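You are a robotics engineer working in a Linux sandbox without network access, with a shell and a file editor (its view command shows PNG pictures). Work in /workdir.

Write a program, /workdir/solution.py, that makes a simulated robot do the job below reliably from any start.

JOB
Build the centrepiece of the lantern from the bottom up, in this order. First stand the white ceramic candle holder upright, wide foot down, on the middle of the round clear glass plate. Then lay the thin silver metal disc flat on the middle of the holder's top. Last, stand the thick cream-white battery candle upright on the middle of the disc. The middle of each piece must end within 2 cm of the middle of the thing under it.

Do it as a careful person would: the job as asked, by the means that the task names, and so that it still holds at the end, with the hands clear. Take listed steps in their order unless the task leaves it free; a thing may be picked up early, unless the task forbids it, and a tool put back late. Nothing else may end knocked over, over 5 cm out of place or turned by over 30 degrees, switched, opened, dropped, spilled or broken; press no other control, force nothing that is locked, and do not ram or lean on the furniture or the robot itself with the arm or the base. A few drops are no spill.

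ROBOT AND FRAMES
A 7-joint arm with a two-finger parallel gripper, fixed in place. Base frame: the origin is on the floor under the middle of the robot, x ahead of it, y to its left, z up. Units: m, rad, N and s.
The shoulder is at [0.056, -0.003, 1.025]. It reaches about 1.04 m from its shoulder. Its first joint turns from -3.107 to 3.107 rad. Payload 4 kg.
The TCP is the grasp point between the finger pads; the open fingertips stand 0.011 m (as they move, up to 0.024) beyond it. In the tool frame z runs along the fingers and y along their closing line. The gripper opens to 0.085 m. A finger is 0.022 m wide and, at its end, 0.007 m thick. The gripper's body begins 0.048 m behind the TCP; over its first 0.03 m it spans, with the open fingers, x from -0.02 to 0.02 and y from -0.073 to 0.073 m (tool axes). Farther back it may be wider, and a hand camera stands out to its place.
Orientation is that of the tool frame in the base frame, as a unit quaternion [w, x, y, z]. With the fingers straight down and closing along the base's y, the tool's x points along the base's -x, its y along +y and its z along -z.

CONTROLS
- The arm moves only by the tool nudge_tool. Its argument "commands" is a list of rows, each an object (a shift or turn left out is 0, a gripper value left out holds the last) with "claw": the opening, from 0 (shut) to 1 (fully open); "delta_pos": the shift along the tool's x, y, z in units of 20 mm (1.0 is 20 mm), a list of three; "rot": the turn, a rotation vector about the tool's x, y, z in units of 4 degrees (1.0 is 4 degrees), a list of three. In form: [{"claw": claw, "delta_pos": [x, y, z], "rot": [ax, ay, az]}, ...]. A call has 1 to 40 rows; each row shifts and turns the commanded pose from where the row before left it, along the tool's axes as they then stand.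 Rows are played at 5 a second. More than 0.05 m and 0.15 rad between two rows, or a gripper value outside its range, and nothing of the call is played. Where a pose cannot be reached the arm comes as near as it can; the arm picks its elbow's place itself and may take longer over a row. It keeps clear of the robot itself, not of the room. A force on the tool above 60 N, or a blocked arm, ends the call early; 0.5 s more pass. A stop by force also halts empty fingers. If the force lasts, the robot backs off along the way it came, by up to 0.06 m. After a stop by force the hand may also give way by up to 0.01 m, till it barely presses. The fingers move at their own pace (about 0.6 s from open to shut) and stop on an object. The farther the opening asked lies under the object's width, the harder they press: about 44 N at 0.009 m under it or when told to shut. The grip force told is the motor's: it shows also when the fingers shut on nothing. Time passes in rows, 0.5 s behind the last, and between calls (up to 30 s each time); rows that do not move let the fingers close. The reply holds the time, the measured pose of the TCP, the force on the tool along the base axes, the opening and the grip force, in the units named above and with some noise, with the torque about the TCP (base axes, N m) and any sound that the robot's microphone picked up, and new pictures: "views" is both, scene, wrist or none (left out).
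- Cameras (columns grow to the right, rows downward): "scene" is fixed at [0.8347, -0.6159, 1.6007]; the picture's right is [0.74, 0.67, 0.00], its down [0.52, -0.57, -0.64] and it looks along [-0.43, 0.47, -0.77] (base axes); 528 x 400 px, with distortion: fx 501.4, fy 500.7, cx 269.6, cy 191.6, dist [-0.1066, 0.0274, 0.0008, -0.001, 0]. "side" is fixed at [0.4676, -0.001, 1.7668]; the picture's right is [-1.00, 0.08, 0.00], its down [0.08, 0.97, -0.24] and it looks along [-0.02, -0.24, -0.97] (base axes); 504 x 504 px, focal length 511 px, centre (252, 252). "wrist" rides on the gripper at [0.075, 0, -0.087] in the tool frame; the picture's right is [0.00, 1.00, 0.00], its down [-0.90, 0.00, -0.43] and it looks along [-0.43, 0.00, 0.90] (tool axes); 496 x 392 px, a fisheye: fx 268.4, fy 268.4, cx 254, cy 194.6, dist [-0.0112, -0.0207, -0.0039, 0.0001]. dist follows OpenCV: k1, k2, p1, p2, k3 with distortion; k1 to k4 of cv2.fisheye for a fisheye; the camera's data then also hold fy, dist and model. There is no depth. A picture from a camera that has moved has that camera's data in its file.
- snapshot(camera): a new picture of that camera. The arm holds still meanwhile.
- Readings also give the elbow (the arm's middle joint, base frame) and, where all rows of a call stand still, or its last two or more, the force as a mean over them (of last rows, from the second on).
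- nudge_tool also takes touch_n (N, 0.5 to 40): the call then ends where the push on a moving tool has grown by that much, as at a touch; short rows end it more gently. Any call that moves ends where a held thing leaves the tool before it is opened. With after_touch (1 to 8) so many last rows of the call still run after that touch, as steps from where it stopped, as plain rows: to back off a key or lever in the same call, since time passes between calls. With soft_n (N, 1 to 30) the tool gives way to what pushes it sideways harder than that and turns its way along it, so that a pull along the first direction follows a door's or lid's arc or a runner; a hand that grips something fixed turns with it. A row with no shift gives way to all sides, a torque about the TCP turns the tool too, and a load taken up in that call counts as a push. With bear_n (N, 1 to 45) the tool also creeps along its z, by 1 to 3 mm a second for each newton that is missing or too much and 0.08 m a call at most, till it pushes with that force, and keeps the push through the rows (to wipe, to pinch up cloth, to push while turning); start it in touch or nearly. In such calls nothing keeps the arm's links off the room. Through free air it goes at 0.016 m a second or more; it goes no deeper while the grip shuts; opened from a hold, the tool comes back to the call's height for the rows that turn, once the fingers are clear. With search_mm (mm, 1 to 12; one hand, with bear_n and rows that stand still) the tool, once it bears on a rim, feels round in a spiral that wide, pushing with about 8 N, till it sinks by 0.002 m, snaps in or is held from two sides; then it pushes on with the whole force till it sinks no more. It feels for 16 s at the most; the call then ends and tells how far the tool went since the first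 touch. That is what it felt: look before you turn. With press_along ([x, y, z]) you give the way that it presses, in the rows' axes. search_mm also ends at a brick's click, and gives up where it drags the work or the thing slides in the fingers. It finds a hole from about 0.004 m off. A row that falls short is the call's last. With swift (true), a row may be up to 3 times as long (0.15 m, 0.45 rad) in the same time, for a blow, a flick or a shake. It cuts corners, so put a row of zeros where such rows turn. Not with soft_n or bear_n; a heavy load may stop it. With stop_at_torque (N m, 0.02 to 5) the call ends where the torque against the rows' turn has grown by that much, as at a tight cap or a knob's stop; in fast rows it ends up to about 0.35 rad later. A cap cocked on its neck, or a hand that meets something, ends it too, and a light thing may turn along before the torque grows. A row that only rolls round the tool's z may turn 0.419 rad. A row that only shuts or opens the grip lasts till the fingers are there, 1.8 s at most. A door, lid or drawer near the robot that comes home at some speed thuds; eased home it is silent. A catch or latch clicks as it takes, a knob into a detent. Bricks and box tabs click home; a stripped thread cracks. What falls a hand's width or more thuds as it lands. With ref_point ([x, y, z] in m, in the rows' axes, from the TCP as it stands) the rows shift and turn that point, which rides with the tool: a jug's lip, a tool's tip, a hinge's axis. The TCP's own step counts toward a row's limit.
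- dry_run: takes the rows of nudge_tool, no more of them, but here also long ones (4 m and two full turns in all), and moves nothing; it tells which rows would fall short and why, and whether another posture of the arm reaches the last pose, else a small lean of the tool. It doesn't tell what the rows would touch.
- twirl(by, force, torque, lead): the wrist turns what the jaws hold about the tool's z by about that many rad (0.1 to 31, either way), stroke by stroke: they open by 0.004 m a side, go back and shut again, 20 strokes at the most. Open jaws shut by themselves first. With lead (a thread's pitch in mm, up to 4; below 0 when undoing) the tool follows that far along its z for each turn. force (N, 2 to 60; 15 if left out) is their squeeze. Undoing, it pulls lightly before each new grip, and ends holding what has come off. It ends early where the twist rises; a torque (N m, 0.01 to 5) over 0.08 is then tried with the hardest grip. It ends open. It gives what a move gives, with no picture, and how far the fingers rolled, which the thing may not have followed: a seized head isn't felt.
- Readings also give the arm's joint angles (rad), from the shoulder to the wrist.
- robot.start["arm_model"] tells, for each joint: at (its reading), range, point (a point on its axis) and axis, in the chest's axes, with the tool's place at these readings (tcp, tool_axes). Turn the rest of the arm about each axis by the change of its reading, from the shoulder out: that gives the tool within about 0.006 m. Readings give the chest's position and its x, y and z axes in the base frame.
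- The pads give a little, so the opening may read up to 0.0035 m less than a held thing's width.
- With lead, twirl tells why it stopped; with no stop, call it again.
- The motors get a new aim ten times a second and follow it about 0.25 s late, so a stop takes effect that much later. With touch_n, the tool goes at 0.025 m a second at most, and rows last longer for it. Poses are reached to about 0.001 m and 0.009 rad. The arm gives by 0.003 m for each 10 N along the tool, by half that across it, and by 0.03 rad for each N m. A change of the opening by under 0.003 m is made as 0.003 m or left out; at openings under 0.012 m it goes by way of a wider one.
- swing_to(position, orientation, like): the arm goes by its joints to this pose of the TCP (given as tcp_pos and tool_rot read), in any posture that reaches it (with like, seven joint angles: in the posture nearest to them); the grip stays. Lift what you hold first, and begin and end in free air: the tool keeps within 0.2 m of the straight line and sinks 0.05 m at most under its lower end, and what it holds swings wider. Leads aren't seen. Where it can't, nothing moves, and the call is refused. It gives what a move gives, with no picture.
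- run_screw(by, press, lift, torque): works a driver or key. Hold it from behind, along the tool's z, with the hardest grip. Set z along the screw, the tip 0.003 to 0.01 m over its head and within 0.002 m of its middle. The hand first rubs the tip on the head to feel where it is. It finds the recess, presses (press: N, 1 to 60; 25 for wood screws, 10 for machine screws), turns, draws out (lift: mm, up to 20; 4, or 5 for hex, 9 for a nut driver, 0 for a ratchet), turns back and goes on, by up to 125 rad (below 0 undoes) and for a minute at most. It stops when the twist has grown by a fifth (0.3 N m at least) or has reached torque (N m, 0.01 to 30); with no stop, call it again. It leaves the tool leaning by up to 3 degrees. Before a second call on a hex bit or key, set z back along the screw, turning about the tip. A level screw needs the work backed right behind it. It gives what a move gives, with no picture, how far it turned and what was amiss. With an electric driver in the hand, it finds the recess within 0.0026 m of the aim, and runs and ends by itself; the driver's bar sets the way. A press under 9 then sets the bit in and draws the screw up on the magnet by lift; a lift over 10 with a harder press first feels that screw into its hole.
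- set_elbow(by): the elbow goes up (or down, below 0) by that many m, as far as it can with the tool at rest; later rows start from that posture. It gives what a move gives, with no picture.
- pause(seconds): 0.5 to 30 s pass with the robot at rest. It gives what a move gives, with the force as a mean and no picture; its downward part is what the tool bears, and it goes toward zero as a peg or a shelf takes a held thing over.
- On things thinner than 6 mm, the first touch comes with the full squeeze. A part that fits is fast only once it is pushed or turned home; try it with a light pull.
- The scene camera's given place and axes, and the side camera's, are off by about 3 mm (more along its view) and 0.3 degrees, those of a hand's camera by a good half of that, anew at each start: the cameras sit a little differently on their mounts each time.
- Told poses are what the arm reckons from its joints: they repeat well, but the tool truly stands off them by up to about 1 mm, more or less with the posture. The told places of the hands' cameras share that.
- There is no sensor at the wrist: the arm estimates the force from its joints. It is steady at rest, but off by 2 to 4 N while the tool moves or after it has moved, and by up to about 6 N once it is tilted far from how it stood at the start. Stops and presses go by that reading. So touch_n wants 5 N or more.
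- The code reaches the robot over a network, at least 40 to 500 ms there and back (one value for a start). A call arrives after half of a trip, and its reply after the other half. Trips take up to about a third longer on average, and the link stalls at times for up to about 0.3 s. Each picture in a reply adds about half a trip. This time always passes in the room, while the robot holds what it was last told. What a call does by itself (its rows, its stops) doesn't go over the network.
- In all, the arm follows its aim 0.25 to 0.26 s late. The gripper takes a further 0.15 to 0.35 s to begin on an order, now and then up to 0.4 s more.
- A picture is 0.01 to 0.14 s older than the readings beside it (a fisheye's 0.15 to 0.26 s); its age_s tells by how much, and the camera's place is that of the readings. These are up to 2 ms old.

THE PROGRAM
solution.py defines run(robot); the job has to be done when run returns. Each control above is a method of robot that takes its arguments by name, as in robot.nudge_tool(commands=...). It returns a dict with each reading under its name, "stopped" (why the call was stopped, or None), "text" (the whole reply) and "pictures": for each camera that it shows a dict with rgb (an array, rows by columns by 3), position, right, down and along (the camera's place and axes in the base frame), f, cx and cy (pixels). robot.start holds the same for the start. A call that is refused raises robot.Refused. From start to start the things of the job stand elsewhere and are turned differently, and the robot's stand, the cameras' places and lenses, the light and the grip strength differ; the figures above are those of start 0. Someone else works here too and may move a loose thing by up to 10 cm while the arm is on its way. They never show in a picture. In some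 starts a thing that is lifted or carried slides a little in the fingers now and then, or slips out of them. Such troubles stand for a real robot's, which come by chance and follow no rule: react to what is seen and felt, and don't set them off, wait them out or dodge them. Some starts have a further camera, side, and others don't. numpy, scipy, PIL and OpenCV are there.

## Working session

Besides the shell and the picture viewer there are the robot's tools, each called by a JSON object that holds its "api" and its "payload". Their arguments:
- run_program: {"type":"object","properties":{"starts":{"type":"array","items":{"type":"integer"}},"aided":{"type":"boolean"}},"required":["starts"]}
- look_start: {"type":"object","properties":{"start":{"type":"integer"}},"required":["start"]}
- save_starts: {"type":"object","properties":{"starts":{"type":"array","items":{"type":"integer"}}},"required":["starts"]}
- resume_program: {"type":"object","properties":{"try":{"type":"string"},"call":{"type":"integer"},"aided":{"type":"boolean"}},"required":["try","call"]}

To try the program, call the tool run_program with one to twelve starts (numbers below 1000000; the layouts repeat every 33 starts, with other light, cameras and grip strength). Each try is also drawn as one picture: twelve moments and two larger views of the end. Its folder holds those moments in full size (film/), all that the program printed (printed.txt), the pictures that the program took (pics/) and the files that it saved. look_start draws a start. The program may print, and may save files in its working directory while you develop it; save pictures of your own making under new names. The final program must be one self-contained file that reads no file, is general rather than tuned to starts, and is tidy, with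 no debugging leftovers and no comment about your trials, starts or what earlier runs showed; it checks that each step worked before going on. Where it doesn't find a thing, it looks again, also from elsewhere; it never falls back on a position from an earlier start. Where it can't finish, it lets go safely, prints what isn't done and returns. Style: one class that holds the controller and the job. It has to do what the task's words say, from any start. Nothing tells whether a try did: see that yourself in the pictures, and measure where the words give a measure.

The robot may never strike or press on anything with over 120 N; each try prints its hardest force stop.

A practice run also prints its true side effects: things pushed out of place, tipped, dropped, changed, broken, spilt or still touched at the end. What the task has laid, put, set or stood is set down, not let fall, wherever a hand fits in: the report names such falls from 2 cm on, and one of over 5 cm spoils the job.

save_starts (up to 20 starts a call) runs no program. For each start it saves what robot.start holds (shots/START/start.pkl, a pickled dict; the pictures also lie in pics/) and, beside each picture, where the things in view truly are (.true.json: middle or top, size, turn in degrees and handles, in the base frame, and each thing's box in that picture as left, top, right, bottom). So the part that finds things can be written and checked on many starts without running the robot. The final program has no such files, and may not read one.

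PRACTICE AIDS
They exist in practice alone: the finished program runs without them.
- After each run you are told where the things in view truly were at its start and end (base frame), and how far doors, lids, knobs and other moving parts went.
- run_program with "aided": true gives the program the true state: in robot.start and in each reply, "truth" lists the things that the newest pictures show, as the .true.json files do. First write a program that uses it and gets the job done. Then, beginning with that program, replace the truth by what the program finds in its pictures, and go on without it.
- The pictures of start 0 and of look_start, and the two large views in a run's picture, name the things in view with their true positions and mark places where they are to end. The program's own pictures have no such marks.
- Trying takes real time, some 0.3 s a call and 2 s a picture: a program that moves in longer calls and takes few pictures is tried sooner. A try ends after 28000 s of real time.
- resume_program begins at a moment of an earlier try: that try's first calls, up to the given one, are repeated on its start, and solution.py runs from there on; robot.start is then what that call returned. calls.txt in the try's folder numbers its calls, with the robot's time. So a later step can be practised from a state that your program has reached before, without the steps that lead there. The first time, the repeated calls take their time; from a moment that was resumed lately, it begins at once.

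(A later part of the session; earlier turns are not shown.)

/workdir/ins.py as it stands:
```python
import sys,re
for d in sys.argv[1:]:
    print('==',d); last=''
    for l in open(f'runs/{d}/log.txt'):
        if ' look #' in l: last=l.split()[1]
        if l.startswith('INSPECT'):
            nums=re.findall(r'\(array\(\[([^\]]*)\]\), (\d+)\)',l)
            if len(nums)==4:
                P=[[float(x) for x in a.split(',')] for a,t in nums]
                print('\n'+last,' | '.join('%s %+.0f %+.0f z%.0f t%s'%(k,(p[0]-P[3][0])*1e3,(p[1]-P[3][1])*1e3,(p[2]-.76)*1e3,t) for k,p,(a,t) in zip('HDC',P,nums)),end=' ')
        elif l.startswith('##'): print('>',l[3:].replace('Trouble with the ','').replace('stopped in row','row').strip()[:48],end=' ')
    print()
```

{"api": "run_program", "payload": {"starts": [201,210,205,27], "aided": true}}

```text
start 201: the program ran to its end; ended at 586 s after 269 calls; force stops 0; side effects: metal disc was dropped, not set down; picture: runs/030_start201/film.png
truly, at the start (base frame, m): candle holder middle [0.426, -0.302, 0.818], turned 87.0 degrees; round glass plate top [0.601, -0.08, 0.764], turned 0.0 degrees; metal disc middle [0.338, -0.486, 0.762], turned 94.0 degrees; battery candle middle [0.575, -0.311, 0.811], turned -3.0 degrees; metal disc top [0.338, -0.486, 0.763], turned 94.0 degrees
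truly, at the end (base frame, m): candle holder middle [0.606, -0.08, 0.822], turned 118.0 degrees; round glass plate top [0.601, -0.08, 0.764], turned 0.0 degrees; metal disc middle [0.606, -0.077, 0.882], turned -116.0 degrees; battery candle middle [0.575, -0.311, 0.811], turned -3.0 degrees; metal disc top [0.606, -0.077, 0.883], turned -116.0 degrees; small wooden block middle [0.605, -0.405, 0.765], turned 80.0 degrees; wooden finial middle [0.69, -0.41, 0.785], turned 0.0 degrees; small wooden block middle [0.638, -0.475, 0.765], turned 8.0 degrees; small wooden block middle [0.6, -0.51, 0.765], turned -12.0 degrees; round glass plate middle [0.601, -0.08, 0.762], turned 0.0 degrees; wooden slat middle [0.741, -0.155, 0.773], turned 96.0 degrees; small wooden block middle [0.695, -0.515, 0.765], turned 30.0 degrees; wooden slat middle [0.45, -0.031, 0.773], turned 101.0 degrees; spare glue stick middle [0.815, -0.406, 0.77], turned 93.0 degrees; spare glue stick middle [0.816, -0.419, 0.77], turned 94.0 degrees; spare glue stick middle [0.816, -0.432, 0.77], turned 94.0 degrees
truly, parts that move: loaded glue stick slides from 0 (shut) to 134 (open) mm: 0 at the start, 0 to 0 on the way, 0 at the end; battery candle button slides from 0 (shut) to 3 (open) mm: -0 at the start, -0 to -0 on the way, -0 at the end; glue gun trigger turns from 0 (shut) to 20 (open) degrees: -0 at the start, -0 to -0 on the way, -0 at the end; glue gun stand turns from 0 (shut) to 120 (open) degrees: -0 at the start, -0 to -0 on the way, -0 at the end
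Trouble with the disc: the disc is not where it was
DROP 0.055
Trouble with the disc: dropped
drag
turn over
DROP 0.085
Trouble with the disc: dropped
drag
DROP 0.07
Trouble with the disc: dropped
drag
turn over
DROP 0.1
Trouble with the disc: dropped
drag
Giving up: end of test
left ['candle'] t 586

start 210: the program ran to its end; ended at 480 s after 235 calls; force stops 0; side effects: metal disc was dropped, not set down; picture: runs/030_start210/film.png
truly, at the start (base frame, m): candle holder middle [0.424, -0.292, 0.818], turned -98.0 degrees; round glass plate top [0.651, -0.03, 0.764], turned 0.0 degrees; metal disc middle [0.458, -0.487, 0.762], turned -137.0 degrees; battery candle middle [0.631, -0.254, 0.811], turned 5.0 degrees; metal disc top [0.458, -0.487, 0.763], turned -137.0 degrees
truly, at the end (base frame, m): candle holder middle [0.653, -0.026, 0.822], turned -82.0 degrees; round glass plate top [0.651, -0.03, 0.764], turned 0.0 degrees; metal disc middle [0.657, -0.033, 0.882], turned -157.0 degrees; battery candle middle [0.631, -0.254, 0.811], turned 5.0 degrees; metal disc top [0.657, -0.033, 0.883], turned -157.0 degrees; small wooden block middle [0.655, -0.355, 0.765], turned 80.0 degrees; wooden finial middle [0.74, -0.36, 0.785], turned 0.0 degrees; small wooden block middle [0.688, -0.425, 0.765], turned 8.0 degrees; round glass plate middle [0.651, -0.03, 0.762], turned 0.0 degrees; wooden slat middle [0.791, -0.105, 0.773], turned 96.0 degrees; small wooden block middle [0.65, -0.46, 0.765], turned -12.0 degrees; small wooden block middle [0.745, -0.465, 0.765], turned 30.0 degrees; wooden slat middle [0.5, 0.019, 0.773], turned 101.0 degrees; spare glue stick middle [0.865, -0.356, 0.77], turned 93.0 degrees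; spare glue stick middle [0.866, -0.369, 0.77], turned 94.0 degrees; glue stick tray middle [0.865, -0.375, 0.768], turned 4.0 degrees
truly, parts that move: loaded glue stick slides from 0 (shut) to 134 (open) mm: 0 at the start, 0 to 0 on the way, 0 at the end; battery candle button slides from 0 (shut) to 3 (open) mm: -0 at the start, -0 to -0 on the way, -0 at the end; glue gun trigger turns from 0 (shut) to 20 (open) degrees: -0 at the start, -0 to -0 on the way, -0 at the end; glue gun stand turns from 0 (shut) to 120 (open) degrees: -0 at the start, -0 to -0 on the way, -0 at the end
DROP 0.055
Trouble with the disc: dropped
turn over
DROP 0.085
Trouble with the disc: dropped
drag
DROP 0.07
Trouble with the disc: dropped
drag
turn over
DROP 0.1
Trouble with the disc: dropped
drag
Giving up: end of test
left ['candle'] t 480

start 205: the program ran to its end; ended at 321 s after 174 calls; force stops 0; side effects: none; picture: runs/030_start205/film.png
truly, at the start (base frame, m): candle holder middle [0.387, -0.429, 0.818], turned 12.0 degrees; round glass plate top [0.651, -0.03, 0.764], turned 0.0 degrees; metal disc middle [0.538, -0.429, 0.762], turned 108.0 degrees; battery candle middle [0.69, -0.258, 0.811], turned 47.0 degrees; metal disc top [0.538, -0.429, 0.763], turned 108.0 degrees
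truly, at the end (base frame, m): candle holder middle [0.652, -0.03, 0.822], turned 48.0 degrees; round glass plate top [0.651, -0.03, 0.764], turned 0.0 degrees; metal disc middle [0.654, -0.029, 0.882], turned 152.0 degrees; battery candle middle [0.69, -0.258, 0.811], turned 46.0 degrees; metal disc top [0.654, -0.029, 0.883], turned 152.0 degrees; wooden finial middle [0.74, -0.36, 0.785], turned 0.0 degrees; small wooden block middle [0.655, -0.355, 0.765], turned 80.0 degrees; wooden slat middle [0.791, -0.105, 0.773], turned 96.0 degrees; small wooden block middle [0.688, -0.425, 0.765], turned 8.0 degrees; small wooden block middle [0.65, -0.46, 0.765], turned -12.0 degrees; round glass plate middle [0.651, -0.03, 0.762], turned 0.0 degrees; spare glue stick middle [0.865, -0.356, 0.77], turned 93.0 degrees; spare glue stick middle [0.866, -0.369, 0.77], turned 94.0 degrees; small wooden block middle [0.745, -0.465, 0.765], turned 30.0 degrees; spare glue stick middle [0.866, -0.382, 0.77], turned 94.0 degrees; glue stick tray middle [0.865, -0.375, 0.768], turned 4.0 degrees
truly, parts that move: loaded glue stick slides from 0 (shut) to 134 (open) mm: 0 at the start, 0 to 0 on the way, 0 at the end; battery candle button slides from 0 (shut) to 3 (open) mm: -0 at the start, -0 to -0 on the way, -0 at the end; glue gun trigger turns from 0 (shut) to 20 (open) degrees: -0 at the start, -0 to -0 on the way, -0 at the end
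Trouble with the disc: the disc is not where it was
Trouble with the disc: stopped in row 12: the held thing left the tool; the commanded pose
drag
Trouble with the disc: stopped in row 6: the held thing left the tool; the commanded pose 
Trouble with the disc: stopped in row 7: the held thing left the tool; the commanded pose 
DROP 0.1
Trouble with the disc: dropped
drag
Giving up: end of test
left ['candle'] t 321

start 27: the program ran to its end; ended at 212 s after 119 calls; force stops 0; side effects: metal disc was dropped, not set down; metal disc doesn't lie flat; picture: runs/030_start27/film.png
truly, at the start (base frame, m): candle holder middle [0.187, -0.537, 0.818], turned 13.0 degrees; round glass plate top [0.51, -0.482, 0.764], turned -45.0 degrees; metal disc middle [0.043, -0.612, 0.762], turned -47.0 degrees; battery candle middle [0.379, -0.674, 0.811], turned 145.0 degrees; metal disc top [0.043, -0.612, 0.763], turned -47.0 degrees
truly, at the end (base frame, m): candle holder middle [0.515, -0.484, 0.822], turned 23.0 degrees; metal disc middle [0.458, -0.516, 0.784], turned -28.0 degrees; battery candle middle [0.379, -0.674, 0.811], turned 145.0 degrees; metal disc top [0.458, -0.516, 0.785], turned -28.0 degrees; round glass plate middle [0.51, -0.482, 0.762], turned -45.0 degrees; wooden slat middle [0.438, -0.34, 0.773], turned 56.0 degrees; wooden slat middle [0.556, -0.633, 0.773], turned 51.0 degrees; wooden slat middle [0.636, -0.403, 0.773], turned -50.0 degrees; wooden slat middle [0.642, -0.378, 0.773], turned -50.0 degrees; adhesive tube cap middle [0.378, -0.24, 0.779], turned -54.0 degrees; small wooden block middle [0.283, -0.714, 0.765], turned 35.0 degrees; loaded glue stick middle [0.674, -0.787, 0.918], slid to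 0.0 (shut 0.0, open 0.134); craft adhesive tube middle [0.428, -0.203, 0.771], turned -54.0 degrees; wooden finial middle [0.34, -0.778, 0.785], turned -45.0 degrees; hot glue gun middle [0.638, -0.806, 0.792], turned 29.0 degrees; glue gun trigger middle [0.643, -0.804, 0.812], turned to -0.0 degrees (shut 0.0, open 20.0)
truly, parts that move: loaded glue stick slides from 0 (shut) to 134 (open) mm: 0 at the start, 0 to 0 on the way, 0 at the end; glue gun trigger turns from 0 (shut) to 20 (open) degrees: -0 at the start, -0 to -0 on the way, -0 at the end; glue gun stand turns from 0 (shut) to 120 (open) degrees: -0 at the start, -0 to -0 on the way, -0 at the end
DROP 0.055
Trouble with the disc: dropped
turn over
DROP 0.085
Trouble with the disc: dropped
Giving up: the disc is nowhere to be seen
left ['disc', 'candle'] t 212
```

```bash
cd /workdir && python ins.py $(ls runs | grep ^030) | sed 's/| C[^>]*//'
```

```text
== 030_start201

#0 H -175 -222 z58 t0 | D -263 -406 z2 t0 
#6 H +5 +0 z62 t0 | D -263 -406 z2 t0 > disc: the disc is not where it was 
#11 H +5 +0 z62 t0 | D -245 -475 z2 t0 > DROP 0.055 > disc: dropped 
#18 H +5 +0 z62 t0 | D +51 -106 z4 t176 > drag 
#26 H +5 +0 z62 t0 | D +75 -143 z2 t180 > turn over 
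#32 H +5 +0 z62 t0 | D -186 -204 z2 t0 > DROP 0.085 > disc: dropped 
#38 H +5 +0 z62 t0 | D +24 -85 z6 t0 > drag 
#46 H +5 +0 z62 t0 | D +58 -145 z2 t0 > DROP 0.07 > disc: dropped 
#52 H +5 +0 z62 t0 | D +43 -112 z4 t176 > drag 
#57 H +5 +0 z62 t0 | D +93 -159 z2 t180 > turn over 
#63 H +5 +0 z62 t0 | D -91 -387 z2 t0 > DROP 0.1 > disc: dropped 
#69 H +5 +0 z62 t0 | D +33 -90 z6 t0 > drag 
#77 H +5 +0 z62 t0 | D +83 -174 z2 t0 
#83 H +5 +0 z62 t0 | D +5 +3 z122 t0 > Giving up: end of test > left ['candle'] t 586 
== 030_start205

#0 H -264 -399 z58 t0 | D -113 -399 z2 t0 
#6 H +1 +0 z62 t0 | D -113 -399 z2 t0 > disc: the disc is not where it was 
#10 H +1 +0 z62 t0 | D -67 -342 z2 t0 > disc: row 12: the held thing left the tool; the  
#17 H +1 +0 z62 t0 | D -21 -170 z2 t0 > drag 
#25 H +1 +0 z62 t0 | D -118 -268 z2 t0 > disc: row 6: the held thing left the tool; the c 
#31 H +1 +0 z62 t0 | D -81 -218 z2 t0 > disc: row 7: the held thing left the tool; the c 
#38 H +1 +0 z62 t0 | D -75 -214 z2 t0 > DROP 0.1 > disc: dropped 
#44 H +1 +0 z62 t0 | D -33 -93 z6 t0 > drag 
#49 H +1 +0 z62 t0 | D -102 -213 z2 t0 
#55 H +1 +0 z62 t0 | D +3 +1 z122 t0 > Giving up: end of test > left ['candle'] t 321 
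== 030_start210

#0 H -227 -262 z58 t0 | D -193 -457 z2 t0 
#6 H +3 +2 z62 t0 | D -193 -457 z2 t0 > DROP 0.055 > disc: dropped 
#12 H +3 +2 z62 t0 | D +44 -131 z4 t177 > turn over 
#22 H +3 +2 z62 t0 | D -188 -173 z2 t0 > DROP 0.085 > disc: dropped 
#28 H +2 +4 z62 t0 | D +34 -103 z5 t5 > drag 
#36 H +2 +4 z62 t0 | D +67 -132 z2 t0 > DROP 0.07 > disc: dropped 
#42 H +2 +4 z62 t0 | D +45 -110 z4 t176 > drag 
#47 H +2 +4 z62 t0 | D +63 -126 z4 t177 > turn over 
#53 H +2 +4 z62 t0 | D -184 -169 z2 t0 > DROP 0.1 > disc: dropped 
#59 H +2 +4 z62 t0 | D +33 -91 z6 t0 > drag 
#67 H +2 +4 z62 t0 | D +55 -130 z4 t3 
#73 H +2 +4 z62 t0 | D +6 -3 z122 t0 > Giving up: end of test > left ['candle'] t 480 
== 030_start27

#0 H -323 -55 z58 t0 | D -467 -130 z2 t0 
#6 H +4 -3 z62 t0 | D -467 -130 z2 t0 > DROP 0.055 > disc: dropped 
#12 H +5 -2 z62 t0 | D -122 -77 z2 t180 > turn over 
#22 H +5 -2 z62 t0 | D -249 +9 z2 t0 > DROP 0.085 > disc: dropped 
#28 H +5 -2 z62 t0 | D -52 -34 z24 t26 > Giving up: the disc is nowhere to be seen > left ['disc', 'candle'] t 212 
```

```bash
cd /workdir; ls; wc -l core.py; cat mk.sh; sed -n 1,330p core.py
```

```text
__pycache__
aided1.py
core.py
core_v3.py
crop.py
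data.py
dev.py
e1.py
e2.py
e3.py
geo.py
h_cdrop.py
h_drop.py
h_flip.py
h_grip.py
h_grip2.py
h_r1.py
h_r2.py
h_turn.py
ins.py
lg.sh
lib0.py
lst.py
m1.py
mk.sh
mont.py
pics
runs
sh.py
shots
solution.py
st1.py
start0
sv.py
sv2.py
t1.py
t10.py
t11.py
t12.py
t13.py
t2.py
t3.py
t4.py
t5.py
t6.py
t7.py
t8.py
t9.py
v
vis.py
836 core.py
#!/bin/bash
# mk.sh [hook.py] : development build ; mk.sh final : clean program
cd /workdir
if [ "$1" = final ]; then cp core.py solution.py; else
python - "$1" <<'P'
import sys
d=open('dev.py').read()
if sys.argv[1]: d=d.replace('#HOOK',open(sys.argv[1]).read())
open('solution.py','w').write(open('core.py').read()+d)
P
fi
python -m py_compile solution.py
"""Builds the lantern's centrepiece: holder on the glass plate, disc on the holder, candle on the disc.

A pose is [x, y, z, heading, dip, lean]: the fingers point along the heading, dipped below the level, with the hand
camera on top; the lean tilts all that about the heading. A place is the middle of a piece's top.
"""
import cv2
import numpy as np
from scipy.spatial.transform import Rotation

TABLE = 0.76
TRAVEL = TABLE + 0.25
UP = np.array([0.0, 0.0, 1.0])
RISE = np.array([0.0, 0.0, 1.0, 0.0, 0.0, 0.0])
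DOWN = np.pi / 2
ANGLES = np.linspace(0, 2 * np.pi, 360, endpoint=False)
CIRCLE = np.column_stack([np.cos(ANGLES), np.sin(ANGLES), np.zeros(360)])

UPPER_ARM, FOREARM, HAND = 0.421, 0.314, 0.3095
OPEN = 0.0853
LOW_DIP = np.radians(15)  # of a hand that works from the side, close to the table
NARROW, NARROW_TIPS = 0.02, 0.023  # opening for pushing, and how far the tips then stand beyond the TCP
CAMERA, CAMERA_DIP = np.array([0.075, 0.0, -0.087]), np.radians(65)  # at this dip the camera looks straight down
# Fingers, hand, camera and wrist as balls [x, y, z, radius] in the tool frame.
HAND_BALLS = np.array(
    [[0, side * y, z, radius] for side in (-1, 1) for y, z, radius in
     ((0.047, 0.005, 0.013), (0.052, -0.02, 0.016), (0.056, -0.045, 0.02), (0.053, -0.07, 0.022), (0.02, -0.068, 0.022))]
    + [[0, 0, -0.11, 0.042], [0.075, 0, -0.10, 0.03], [0.06, 0, -0.18, 0.045]]
    + [[0, 0, -z, 0.05] for z in (0.16, 0.21, 0.26, 0.31)])

# A piece is known by the circles on its top and by its tint (yellow, green) against the table around it. The candle
# has a second shape, 'lying', which is known by its outline; its place is then the middle of its axis.
RINGS = {'plate': (0.1,), 'holder': (0.0445, 0.031), 'disc': (0.0415,), 'candle': (0.036, 0.031), 'lying': (0.036,)}
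HEIGHT = {'plate': 0.004, 'holder': 0.115, 'disc': 0.003, 'candle': 0.08, 'lying': 0.036}
TINT = {'plate': (-0.018, 0.02), 'holder': (-0.093, 0.043), 'disc': (-0.128, 0.076), 'candle': (0.06, -0.018),
        'lying': (0.03, 0.003)}
TINT_SPREAD = {'plate': 0.025, 'holder': 0.04, 'disc': 0.04, 'candle': 0.06, 'lying': 0.05}
LEAST_SCORE = {'plate': 0.3, 'holder': 0.33, 'disc': 0.42, 'candle': 0.5, 'lying': 0.52}
FLAME = 0.023

# Grips: the TCP's height over the piece's foot, how far it stays short of the piece's axis, the dip, the place in the
# tool frame from which the hand comes in, the opening asked for, how far the piece may be off for the open fingers to
# pass it, and its width between them.
GRIP_HEIGHT = {'holder': 0.084, 'disc': 0.011, 'candle': 0.055}
SHORT = {'holder': 0.006, 'disc': 0.0, 'candle': 0.0}
GRIP_DIP = {'holder': np.radians(8), 'disc': DOWN, 'candle': np.radians(55)}
ENTRY = {'holder': (0, 0, -0.09), 'disc': (-0.028, 0, -0.01), 'candle': (0, 0, -0.06)}
SQUEEZE = {'holder': 0.0, 'disc': 0.078, 'candle': 0.062}
SLACK = {'holder': 0.015, 'disc': 0.004, 'candle': 0.004}
WIDTH = {'holder': 0.042, 'disc': 0.083, 'candle': 0.072}

UNDER = {'holder': 'plate', 'disc': 'holder', 'candle': 'disc'}
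TOLERANCE = 0.011
TRIES = {'holder': 6, 'disc': 24, 'candle': 8}


class Centrepiece:
    """The controller and the job. A step that goes wrong raises RuntimeError and is begun again from a new look."""

    def __init__(self, robot):
        self.robot = robot
        self.state = robot.start
        self.opening = OPEN
        self.shoulder = np.array(robot.start['arm_model']['point'][0]) * [1, 1, 0] + robot.start['chest position']
        self.first_bearing = self.bearing(self.pose())
        self.pictures = {camera: self.developed(picture) for camera, picture in robot.start['pictures'].items()}
        self.table_views = []
        self.places = {}
        self.carried = None  # the piece in the hand, and the pose where it was taken
        self.unsettled = {}  # where those pieces were taken that have not been set down since
        self.tries = dict.fromkeys(TRIES, 0)
        self.misses = 0  # vain attempts at the disc where it lies now
        self.drags = 0  # since the disc was last held
        self.turnings = 0  # attempts to turn the disc right side up after a fall

    # ---------------------------------------------------------------- geometry

    @staticmethod
    def level(angle):
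        return np.array([np.cos(angle), np.sin(angle), 0.0])

    @staticmethod
    def apart(a, b):
        return np.hypot(a[0] - b[0], a[1] - b[1])

    @staticmethod
    def at_height(point, z):
        return np.array([point[0], point[1], z, *point[3:]])

    @staticmethod
    def hand(point, heading=0.0, dip=0.0, lean=0.0):
        """A pose; without the angles, a shift that can be added to one."""
        return np.array([*point[:3], heading, dip, lean])

    def bearing(self, point):
        return np.arctan2(point[1] - self.shoulder[1], point[0] - self.shoulder[0])

    def axes(self, pose):
        """The tool's x, y and z axes as columns."""
        (ch, cd, cl), (sh, sd, sl) = np.cos(pose[3:]), np.sin(pose[3:])
        return (np.array([[ch, -sh * cl, sh * sl], [sh, ch * cl, -ch * sl], [0.0, sl, cl]])
                @ np.array([[sd, 0.0, cd], [0.0, -1.0, 0.0], [cd, 0.0, -sd]]))

    def shifted(self, pose, shift):
        """The pose shifted along the tool's own axes."""
        return pose + self.hand(self.axes(pose) @ shift)

    def pose(self):
        axes = Rotation.from_quat(np.roll(self.state['tool_rot'], -1)).as_matrix()
        joints = self.state['joint angles']
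        heading = np.arctan2(axes[0, 1], -axes[1, 1])
        heading += 2 * np.pi * np.round((joints[0] + joints[6] - heading) / (2 * np.pi))
        x, _, z = self.level(heading) @ axes
        return self.hand(self.state['tcp_pos'], heading, np.arctan2(x, z), -np.arcsin(axes[2, 1]))

    def wrist(self, pose):
        """The middle of the wrist, from the shoulder."""
        return pose[:3] - HAND * self.axes(pose)[:, 2] - self.shoulder

    def posture(self, pose, bent_down):
        """Joint angles for a pose with the elbow up, and the wrist bent down or up."""
        wrist = self.wrist(pose)
        span = min(np.linalg.norm(wrist), UPPER_ARM + FOREARM - 0.001)
        turn = np.arctan2(wrist[1], wrist[0])
        tilt = (np.arctan2(np.hypot(wrist[0], wrist[1]), wrist[2])
                - np.arccos((UPPER_ARM ** 2 + span ** 2 - FOREARM ** 2) / (2 * UPPER_ARM * span)))
        elbow = np.arccos((span ** 2 - UPPER_ARM ** 2 - FOREARM ** 2) / (2 * UPPER_ARM * FOREARM))
        forearm = self.axes(self.hand(wrist, turn, tilt + elbow - DOWN))
        twist, bend, roll = Rotation.from_matrix(forearm.T @ self.axes(pose)).as_euler('ZYZ')
        if bent_down:
            twist, bend, roll = twist - np.copysign(np.pi, twist), -bend, roll - np.copysign(np.pi, roll)
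        return [float(angle) for angle in (turn, tilt, 0, elbow, -twist, -bend, -roll)]

    # ---------------------------------------------------------------- moving

    def rows(self, way, steps):
        """Rows that lead through the poses of a way, each leg in steps of the given length."""
        here, rows = self.pose(), []
        axes = Rotation.from_quat(np.roll(self.state['tool_rot'], -1)).as_matrix()
        for goal, step in zip(way, np.broadcast_to(steps, len(way))):
            count = int(max(np.linalg.norm((goal - here)[:3]) / step, np.linalg.norm((goal - here)[3:]) / 0.11)) + 1
            for pose in np.linspace(here, goal, count + 1)[1:]:
                turn = Rotation.from_matrix(axes.T @ self.axes(pose)).as_rotvec()
                rows.append({'claw': self.opening / OPEN, 'delta_pos': (axes.T @ (pose - here)[:3] / 0.02).tolist(),
                             'rot': (turn / np.radians(4)).tolist()})
                here, axes = pose, self.axes(pose)
        return rows

    def play(self, rows, **options):
        """Plays the rows, and returns why they were stopped, or None."""
        for first in range(0, len(rows), 40):
            self.state = self.robot.nudge_tool(commands=rows[first:first + 40], **options)
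            if self.state['stopped']:
                return self.state['stopped']
        return None

    def move(self, *way, steps=0.035, **options):
        stopped = self.play(self.rows(way, steps), **options)
        if stopped or np.linalg.norm((self.pose() - way[-1])[:3]) > 0.015:
            raise RuntimeError(stopped or 'the arm fell short')

    def creep(self, pose):
        """A slow move that ends at any touch."""
        self.move(pose, steps=0.005, touch_n=15)

    def swing(self, pose, bent_down):
        """Goes to a pose in free air and turns the wrist over on the way."""
        orientation = np.roll(Rotation.from_matrix(self.axes(pose)).as_quat(), 1).tolist()
        for spare in (0.6, 0.75, None):
            try:
                self.state = self.robot.swing_to(position=pose[:3].tolist(), orientation=orientation,
                                                 like=self.posture(pose, bent_down))
                break
            except self.robot.Refused:
                if spare is None:
                    raise RuntimeError('the wrist cannot be turned over')
                bearing = self.bearing(self.pose())
                spot = self.at_height(self.shoulder + spare * self.level(bearing), TRAVEL + 0.1)
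                self.move(self.hand(spot, bearing, self.pose()[4]))
        if self.state['stopped']:
            raise RuntimeError(self.state['stopped'])

    def travel(self, pose, bent_down=True):
        """Goes to a pose high over the table, from another such pose."""
        if (self.state['joint angles'][5] > 0) == bent_down:
            self.move(pose)
        else:
            self.swing(pose, bent_down)

    def grip(self, opening):
        self.opening = opening
        self.play([{'claw': opening / OPEN}])

    def holding(self):
        return self.state['width'] > self.opening + 0.0025

    def touch_down(self, goal, early):
        """Lowers the tool until it bears on something, at the goal's height or at most `early` above it."""
        for again in (False, True, True, True):
            before = self.pose()[2]
            way = [self.at_height(goal, min(before, goal[2] + 0.004)), goal - 0.008 * RISE]
            stopped = self.play(self.rows(way, (0.004, 0.0012)), touch_n=6)
            if not stopped or 'as much as was asked' not in stopped:
                raise RuntimeError(stopped or 'nothing was felt under the hand')
            above = self.pose()[2] - goal[2]
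            if above < 0.003 or (again and before - self.pose()[2] < 0.004):
                break
        if above > early:
            raise RuntimeError('something is in the way under the hand')

    def take(self, kind):
        self.grip(SQUEEZE[kind])
        if not self.holding() or abs(self.state['width'] - WIDTH[kind]) > 0.005:
            raise RuntimeError(f'the fingers missed the {kind}')
        self.carried = kind, self.pose()
        self.unsettled[kind] = self.places[kind]

    def put(self, kind, goal, early):
        """Sets the held piece down from over its goal."""
        if self.holding():
            self.touch_down(goal, early)
        if not self.holding():
            raise RuntimeError(f'the {kind} slipped out')
        self.carried = None
        del self.unsettled[kind]
        if kind == 'holder':  # if it has slid, its dish rests on the fingers and would go along with them
            self.grip(WIDTH[kind] + 0.008)
            self.move(self.at_height(self.pose(), goal[2] - 0.004), steps=0.004)

    def let_go(self):
        """Brings back what the hand still carries, opens it, backs out and rises clear of the table."""
        if self.carried and self.holding():
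            kind, origin = self.carried
            try:
                if self.apart(self.pose(), origin) > 0.01:
                    high = max(self.pose()[2], origin[2] + 0.17)
                    self.move(self.at_height(self.pose(), high), self.at_height(origin, high), origin + 0.05 * RISE)
                self.put(kind, origin, early=0.05)
            except RuntimeError as trouble:
                print(f'While bringing the {kind} back: {trouble}')
        self.carried = None
        if self.opening != NARROW:
            self.grip(OPEN)
        pose = self.pose()
        if pose[2] < TRAVEL - 0.01:
            back = self.shifted(pose, (0, 0, -0.09 if pose[4] < 1.2 else -0.025))
            self.play(self.rows([back, self.at_height(back, max(back[2], TRAVEL))], (0.012, 0.035)))
        if self.opening != OPEN:
            self.grip(OPEN)

    # ---------------------------------------------------------------- pictures

    @staticmethod
    def developed(picture):
        """The picture with its tones (logarithmic brightness, yellowness, greenness) and where it is burnt out."""
        smooth = cv2.GaussianBlur(picture['rgb'].astype(np.float32), (0, 0), 0.7)
        red, green, blue = cv2.split(np.log(smooth + 8))
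        tones = cv2.merge([(red + green + blue) / 3, (red + green) / 2 - blue, green - red])
        return dict(picture, tones=tones, burnt=np.float32(smooth.max(axis=2) > 250))

    def look(self, camera='wrist'):
        self.pictures[camera] = self.developed(self.robot.snapshot(camera=camera)['pictures'][camera])
        return self.pictures[camera]

    @staticmethod
    def sample(picture, points, layer='tones'):
        """A layer of the picture at a two-dimensional array of points in space; NaN where they are out of view."""
        rays = points - picture['position']
        x, y, z = (rays @ picture[axis] for axis in ('right', 'down', 'along'))
        in_view = z > 0.5 * np.hypot(x, y)
        x, y = (np.where(in_view, side, 0) / np.where(in_view, z, 1) for side in (x, y))
        r2, k = x * x + y * y + 1e-12, picture.get('dist')
        if picture.get('model') == 'fisheye':
            angle = np.arctan(np.sqrt(r2))
            gain = angle * np.polyval([*k[::-1], 1], angle ** 2) / np.sqrt(r2)
            x, y = x * gain, y * gain
        elif k is not None:
            in_view &= r2 < 1
            gain = np.polyval([k[4], k[1], k[0], 1], r2)
            x, y = (x * gain + 2 * k[2] * x * y + k[3] * (r2 + 2 * x * x),
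                    y * gain + 2 * k[3] * x * y + k[2] * (r2 + 2 * y * y))
        column = np.where(in_view, picture['f'] * x + picture['cx'], -9).astype(np.float32)
        row = (picture.get('fy', picture['f']) * y + picture['cy']).astype(np.float32)
        return cv2.remap(picture[layer], column, row, cv2.INTER_LINEAR, borderValue=(np.nan,) * 3)

    def lying_outline(self, eye, direction):
        """The outline of a candle lying at the origin, cast from the eye onto the level plane: points and edge angles."""
        ring = RINGS['lying'][0] * CIRCLE[::10, :2] @ [self.level(direction + DOWN), UP]
        ends = np.concatenate([ring + side * HEIGHT['candle'] * self.level(direction) for side in (-0.5, 0.5)])
        hull = cv2.convexHull(np.float32(eye + (ends - eye) * eye[2] / (eye[2] - ends[:, 2:]))[:, :2].copy())[:, 0]
        hull = np.append(hull, hull[0]).reshape(-1, 2) @ [1, 1j]
        run = np.append(0, np.cumsum(np.abs(np.diff(hull))))
        points = np.interp(np.linspace(0, run[-1], 361), run, hull)
        return np.column_stack([points.real, points.imag])[1:], np.angle(np.diff(points)) + DOWN

    def matches(self, picture, kind, near, reach, directions=ANGLES[:180:10]):
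        """Where edges in the level plane through `near` line up with those of a piece: [(score, place)], best first."""
        if kind == 'lying':
            outlines = [self.lying_outline(picture['position'] - near, direction) for direction in directions]
        else:
            outlines = [(np.concatenate([radius * CIRCLE[:, :2] for radius in RINGS[kind]]), np.tile(ANGLES, len(RINGS[kind])))]
        cell = max(0.0008, 1.1 * np.linalg.norm(near - picture['position']) / picture['f'])
        size = int(max(np.abs(points).max() for points, _ in outlines) / cell) + 2
        count = int(reach / cell) + size + 2
        line = np.arange(-count, count + 1) * cell
        offsets = np.dstack([*np.meshgrid(line, line), np.zeros((len(line), len(line)))])
        plane = cv2.GaussianBlur(self.sample(picture, near + offsets) * np.float32([1, 1.5, 1.5]), (0, 0), 0.8)
        dy, dx = np.gradient(plane, axis=(0, 1))
        strength = (dx * dx + dy * dy).sum(2)
        if np.isnan(strength).all():
            return []
        strength += 3 * np.nanpercentile(strength, 35) + 1e-7
        scores = np.zeros((len(outlines), *strength.shape), np.float32)
        for edges, wave in ((dx * dx - dy * dy, np.cos), (2 * dx * dy, np.sin)):
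            edges = np.nan_to_num(edges.sum(2) / strength)
            for score, (points, angles) in zip(scores, outlines):
                kernel = np.zeros((2 * size + 1, 2 * size + 1), np.float32)
                columns, rows = np.round(points.T / cell).astype(int) + size
                np.add.at(kernel, (rows, columns), wave(2 * angles) / len(angles))
                score += cv2.filter2D(edges, -1, kernel, borderType=cv2.BORDER_CONSTANT)
        score = scores.max(axis=0)
        score[np.linalg.norm(offsets, axis=2) > reach] = 0
        window = np.ones((2 * int(0.012 / cell) + 1,) * 2, np.uint8)
        peaks = (score == cv2.dilate(score, window)) & (score > 0.1)
        return sorted(zip(score[peaks], near + offsets[peaks]), key=lambda peak: -peak[0])[:25]

    def colour_match(self, picture, kind, place):
        """How well the colour at a place fits the piece, from 0 to 1. Burnt-out parts tell nothing either way."""
        radius = RINGS[kind][0]
        margins = np.linspace(0.045, 0.16, 8) if kind == 'lying' else np.linspace(0.008, 0.045, 6)
        inside, around = (place + radii[:, None, None] * CIRCLE[::6] for radii in (
```

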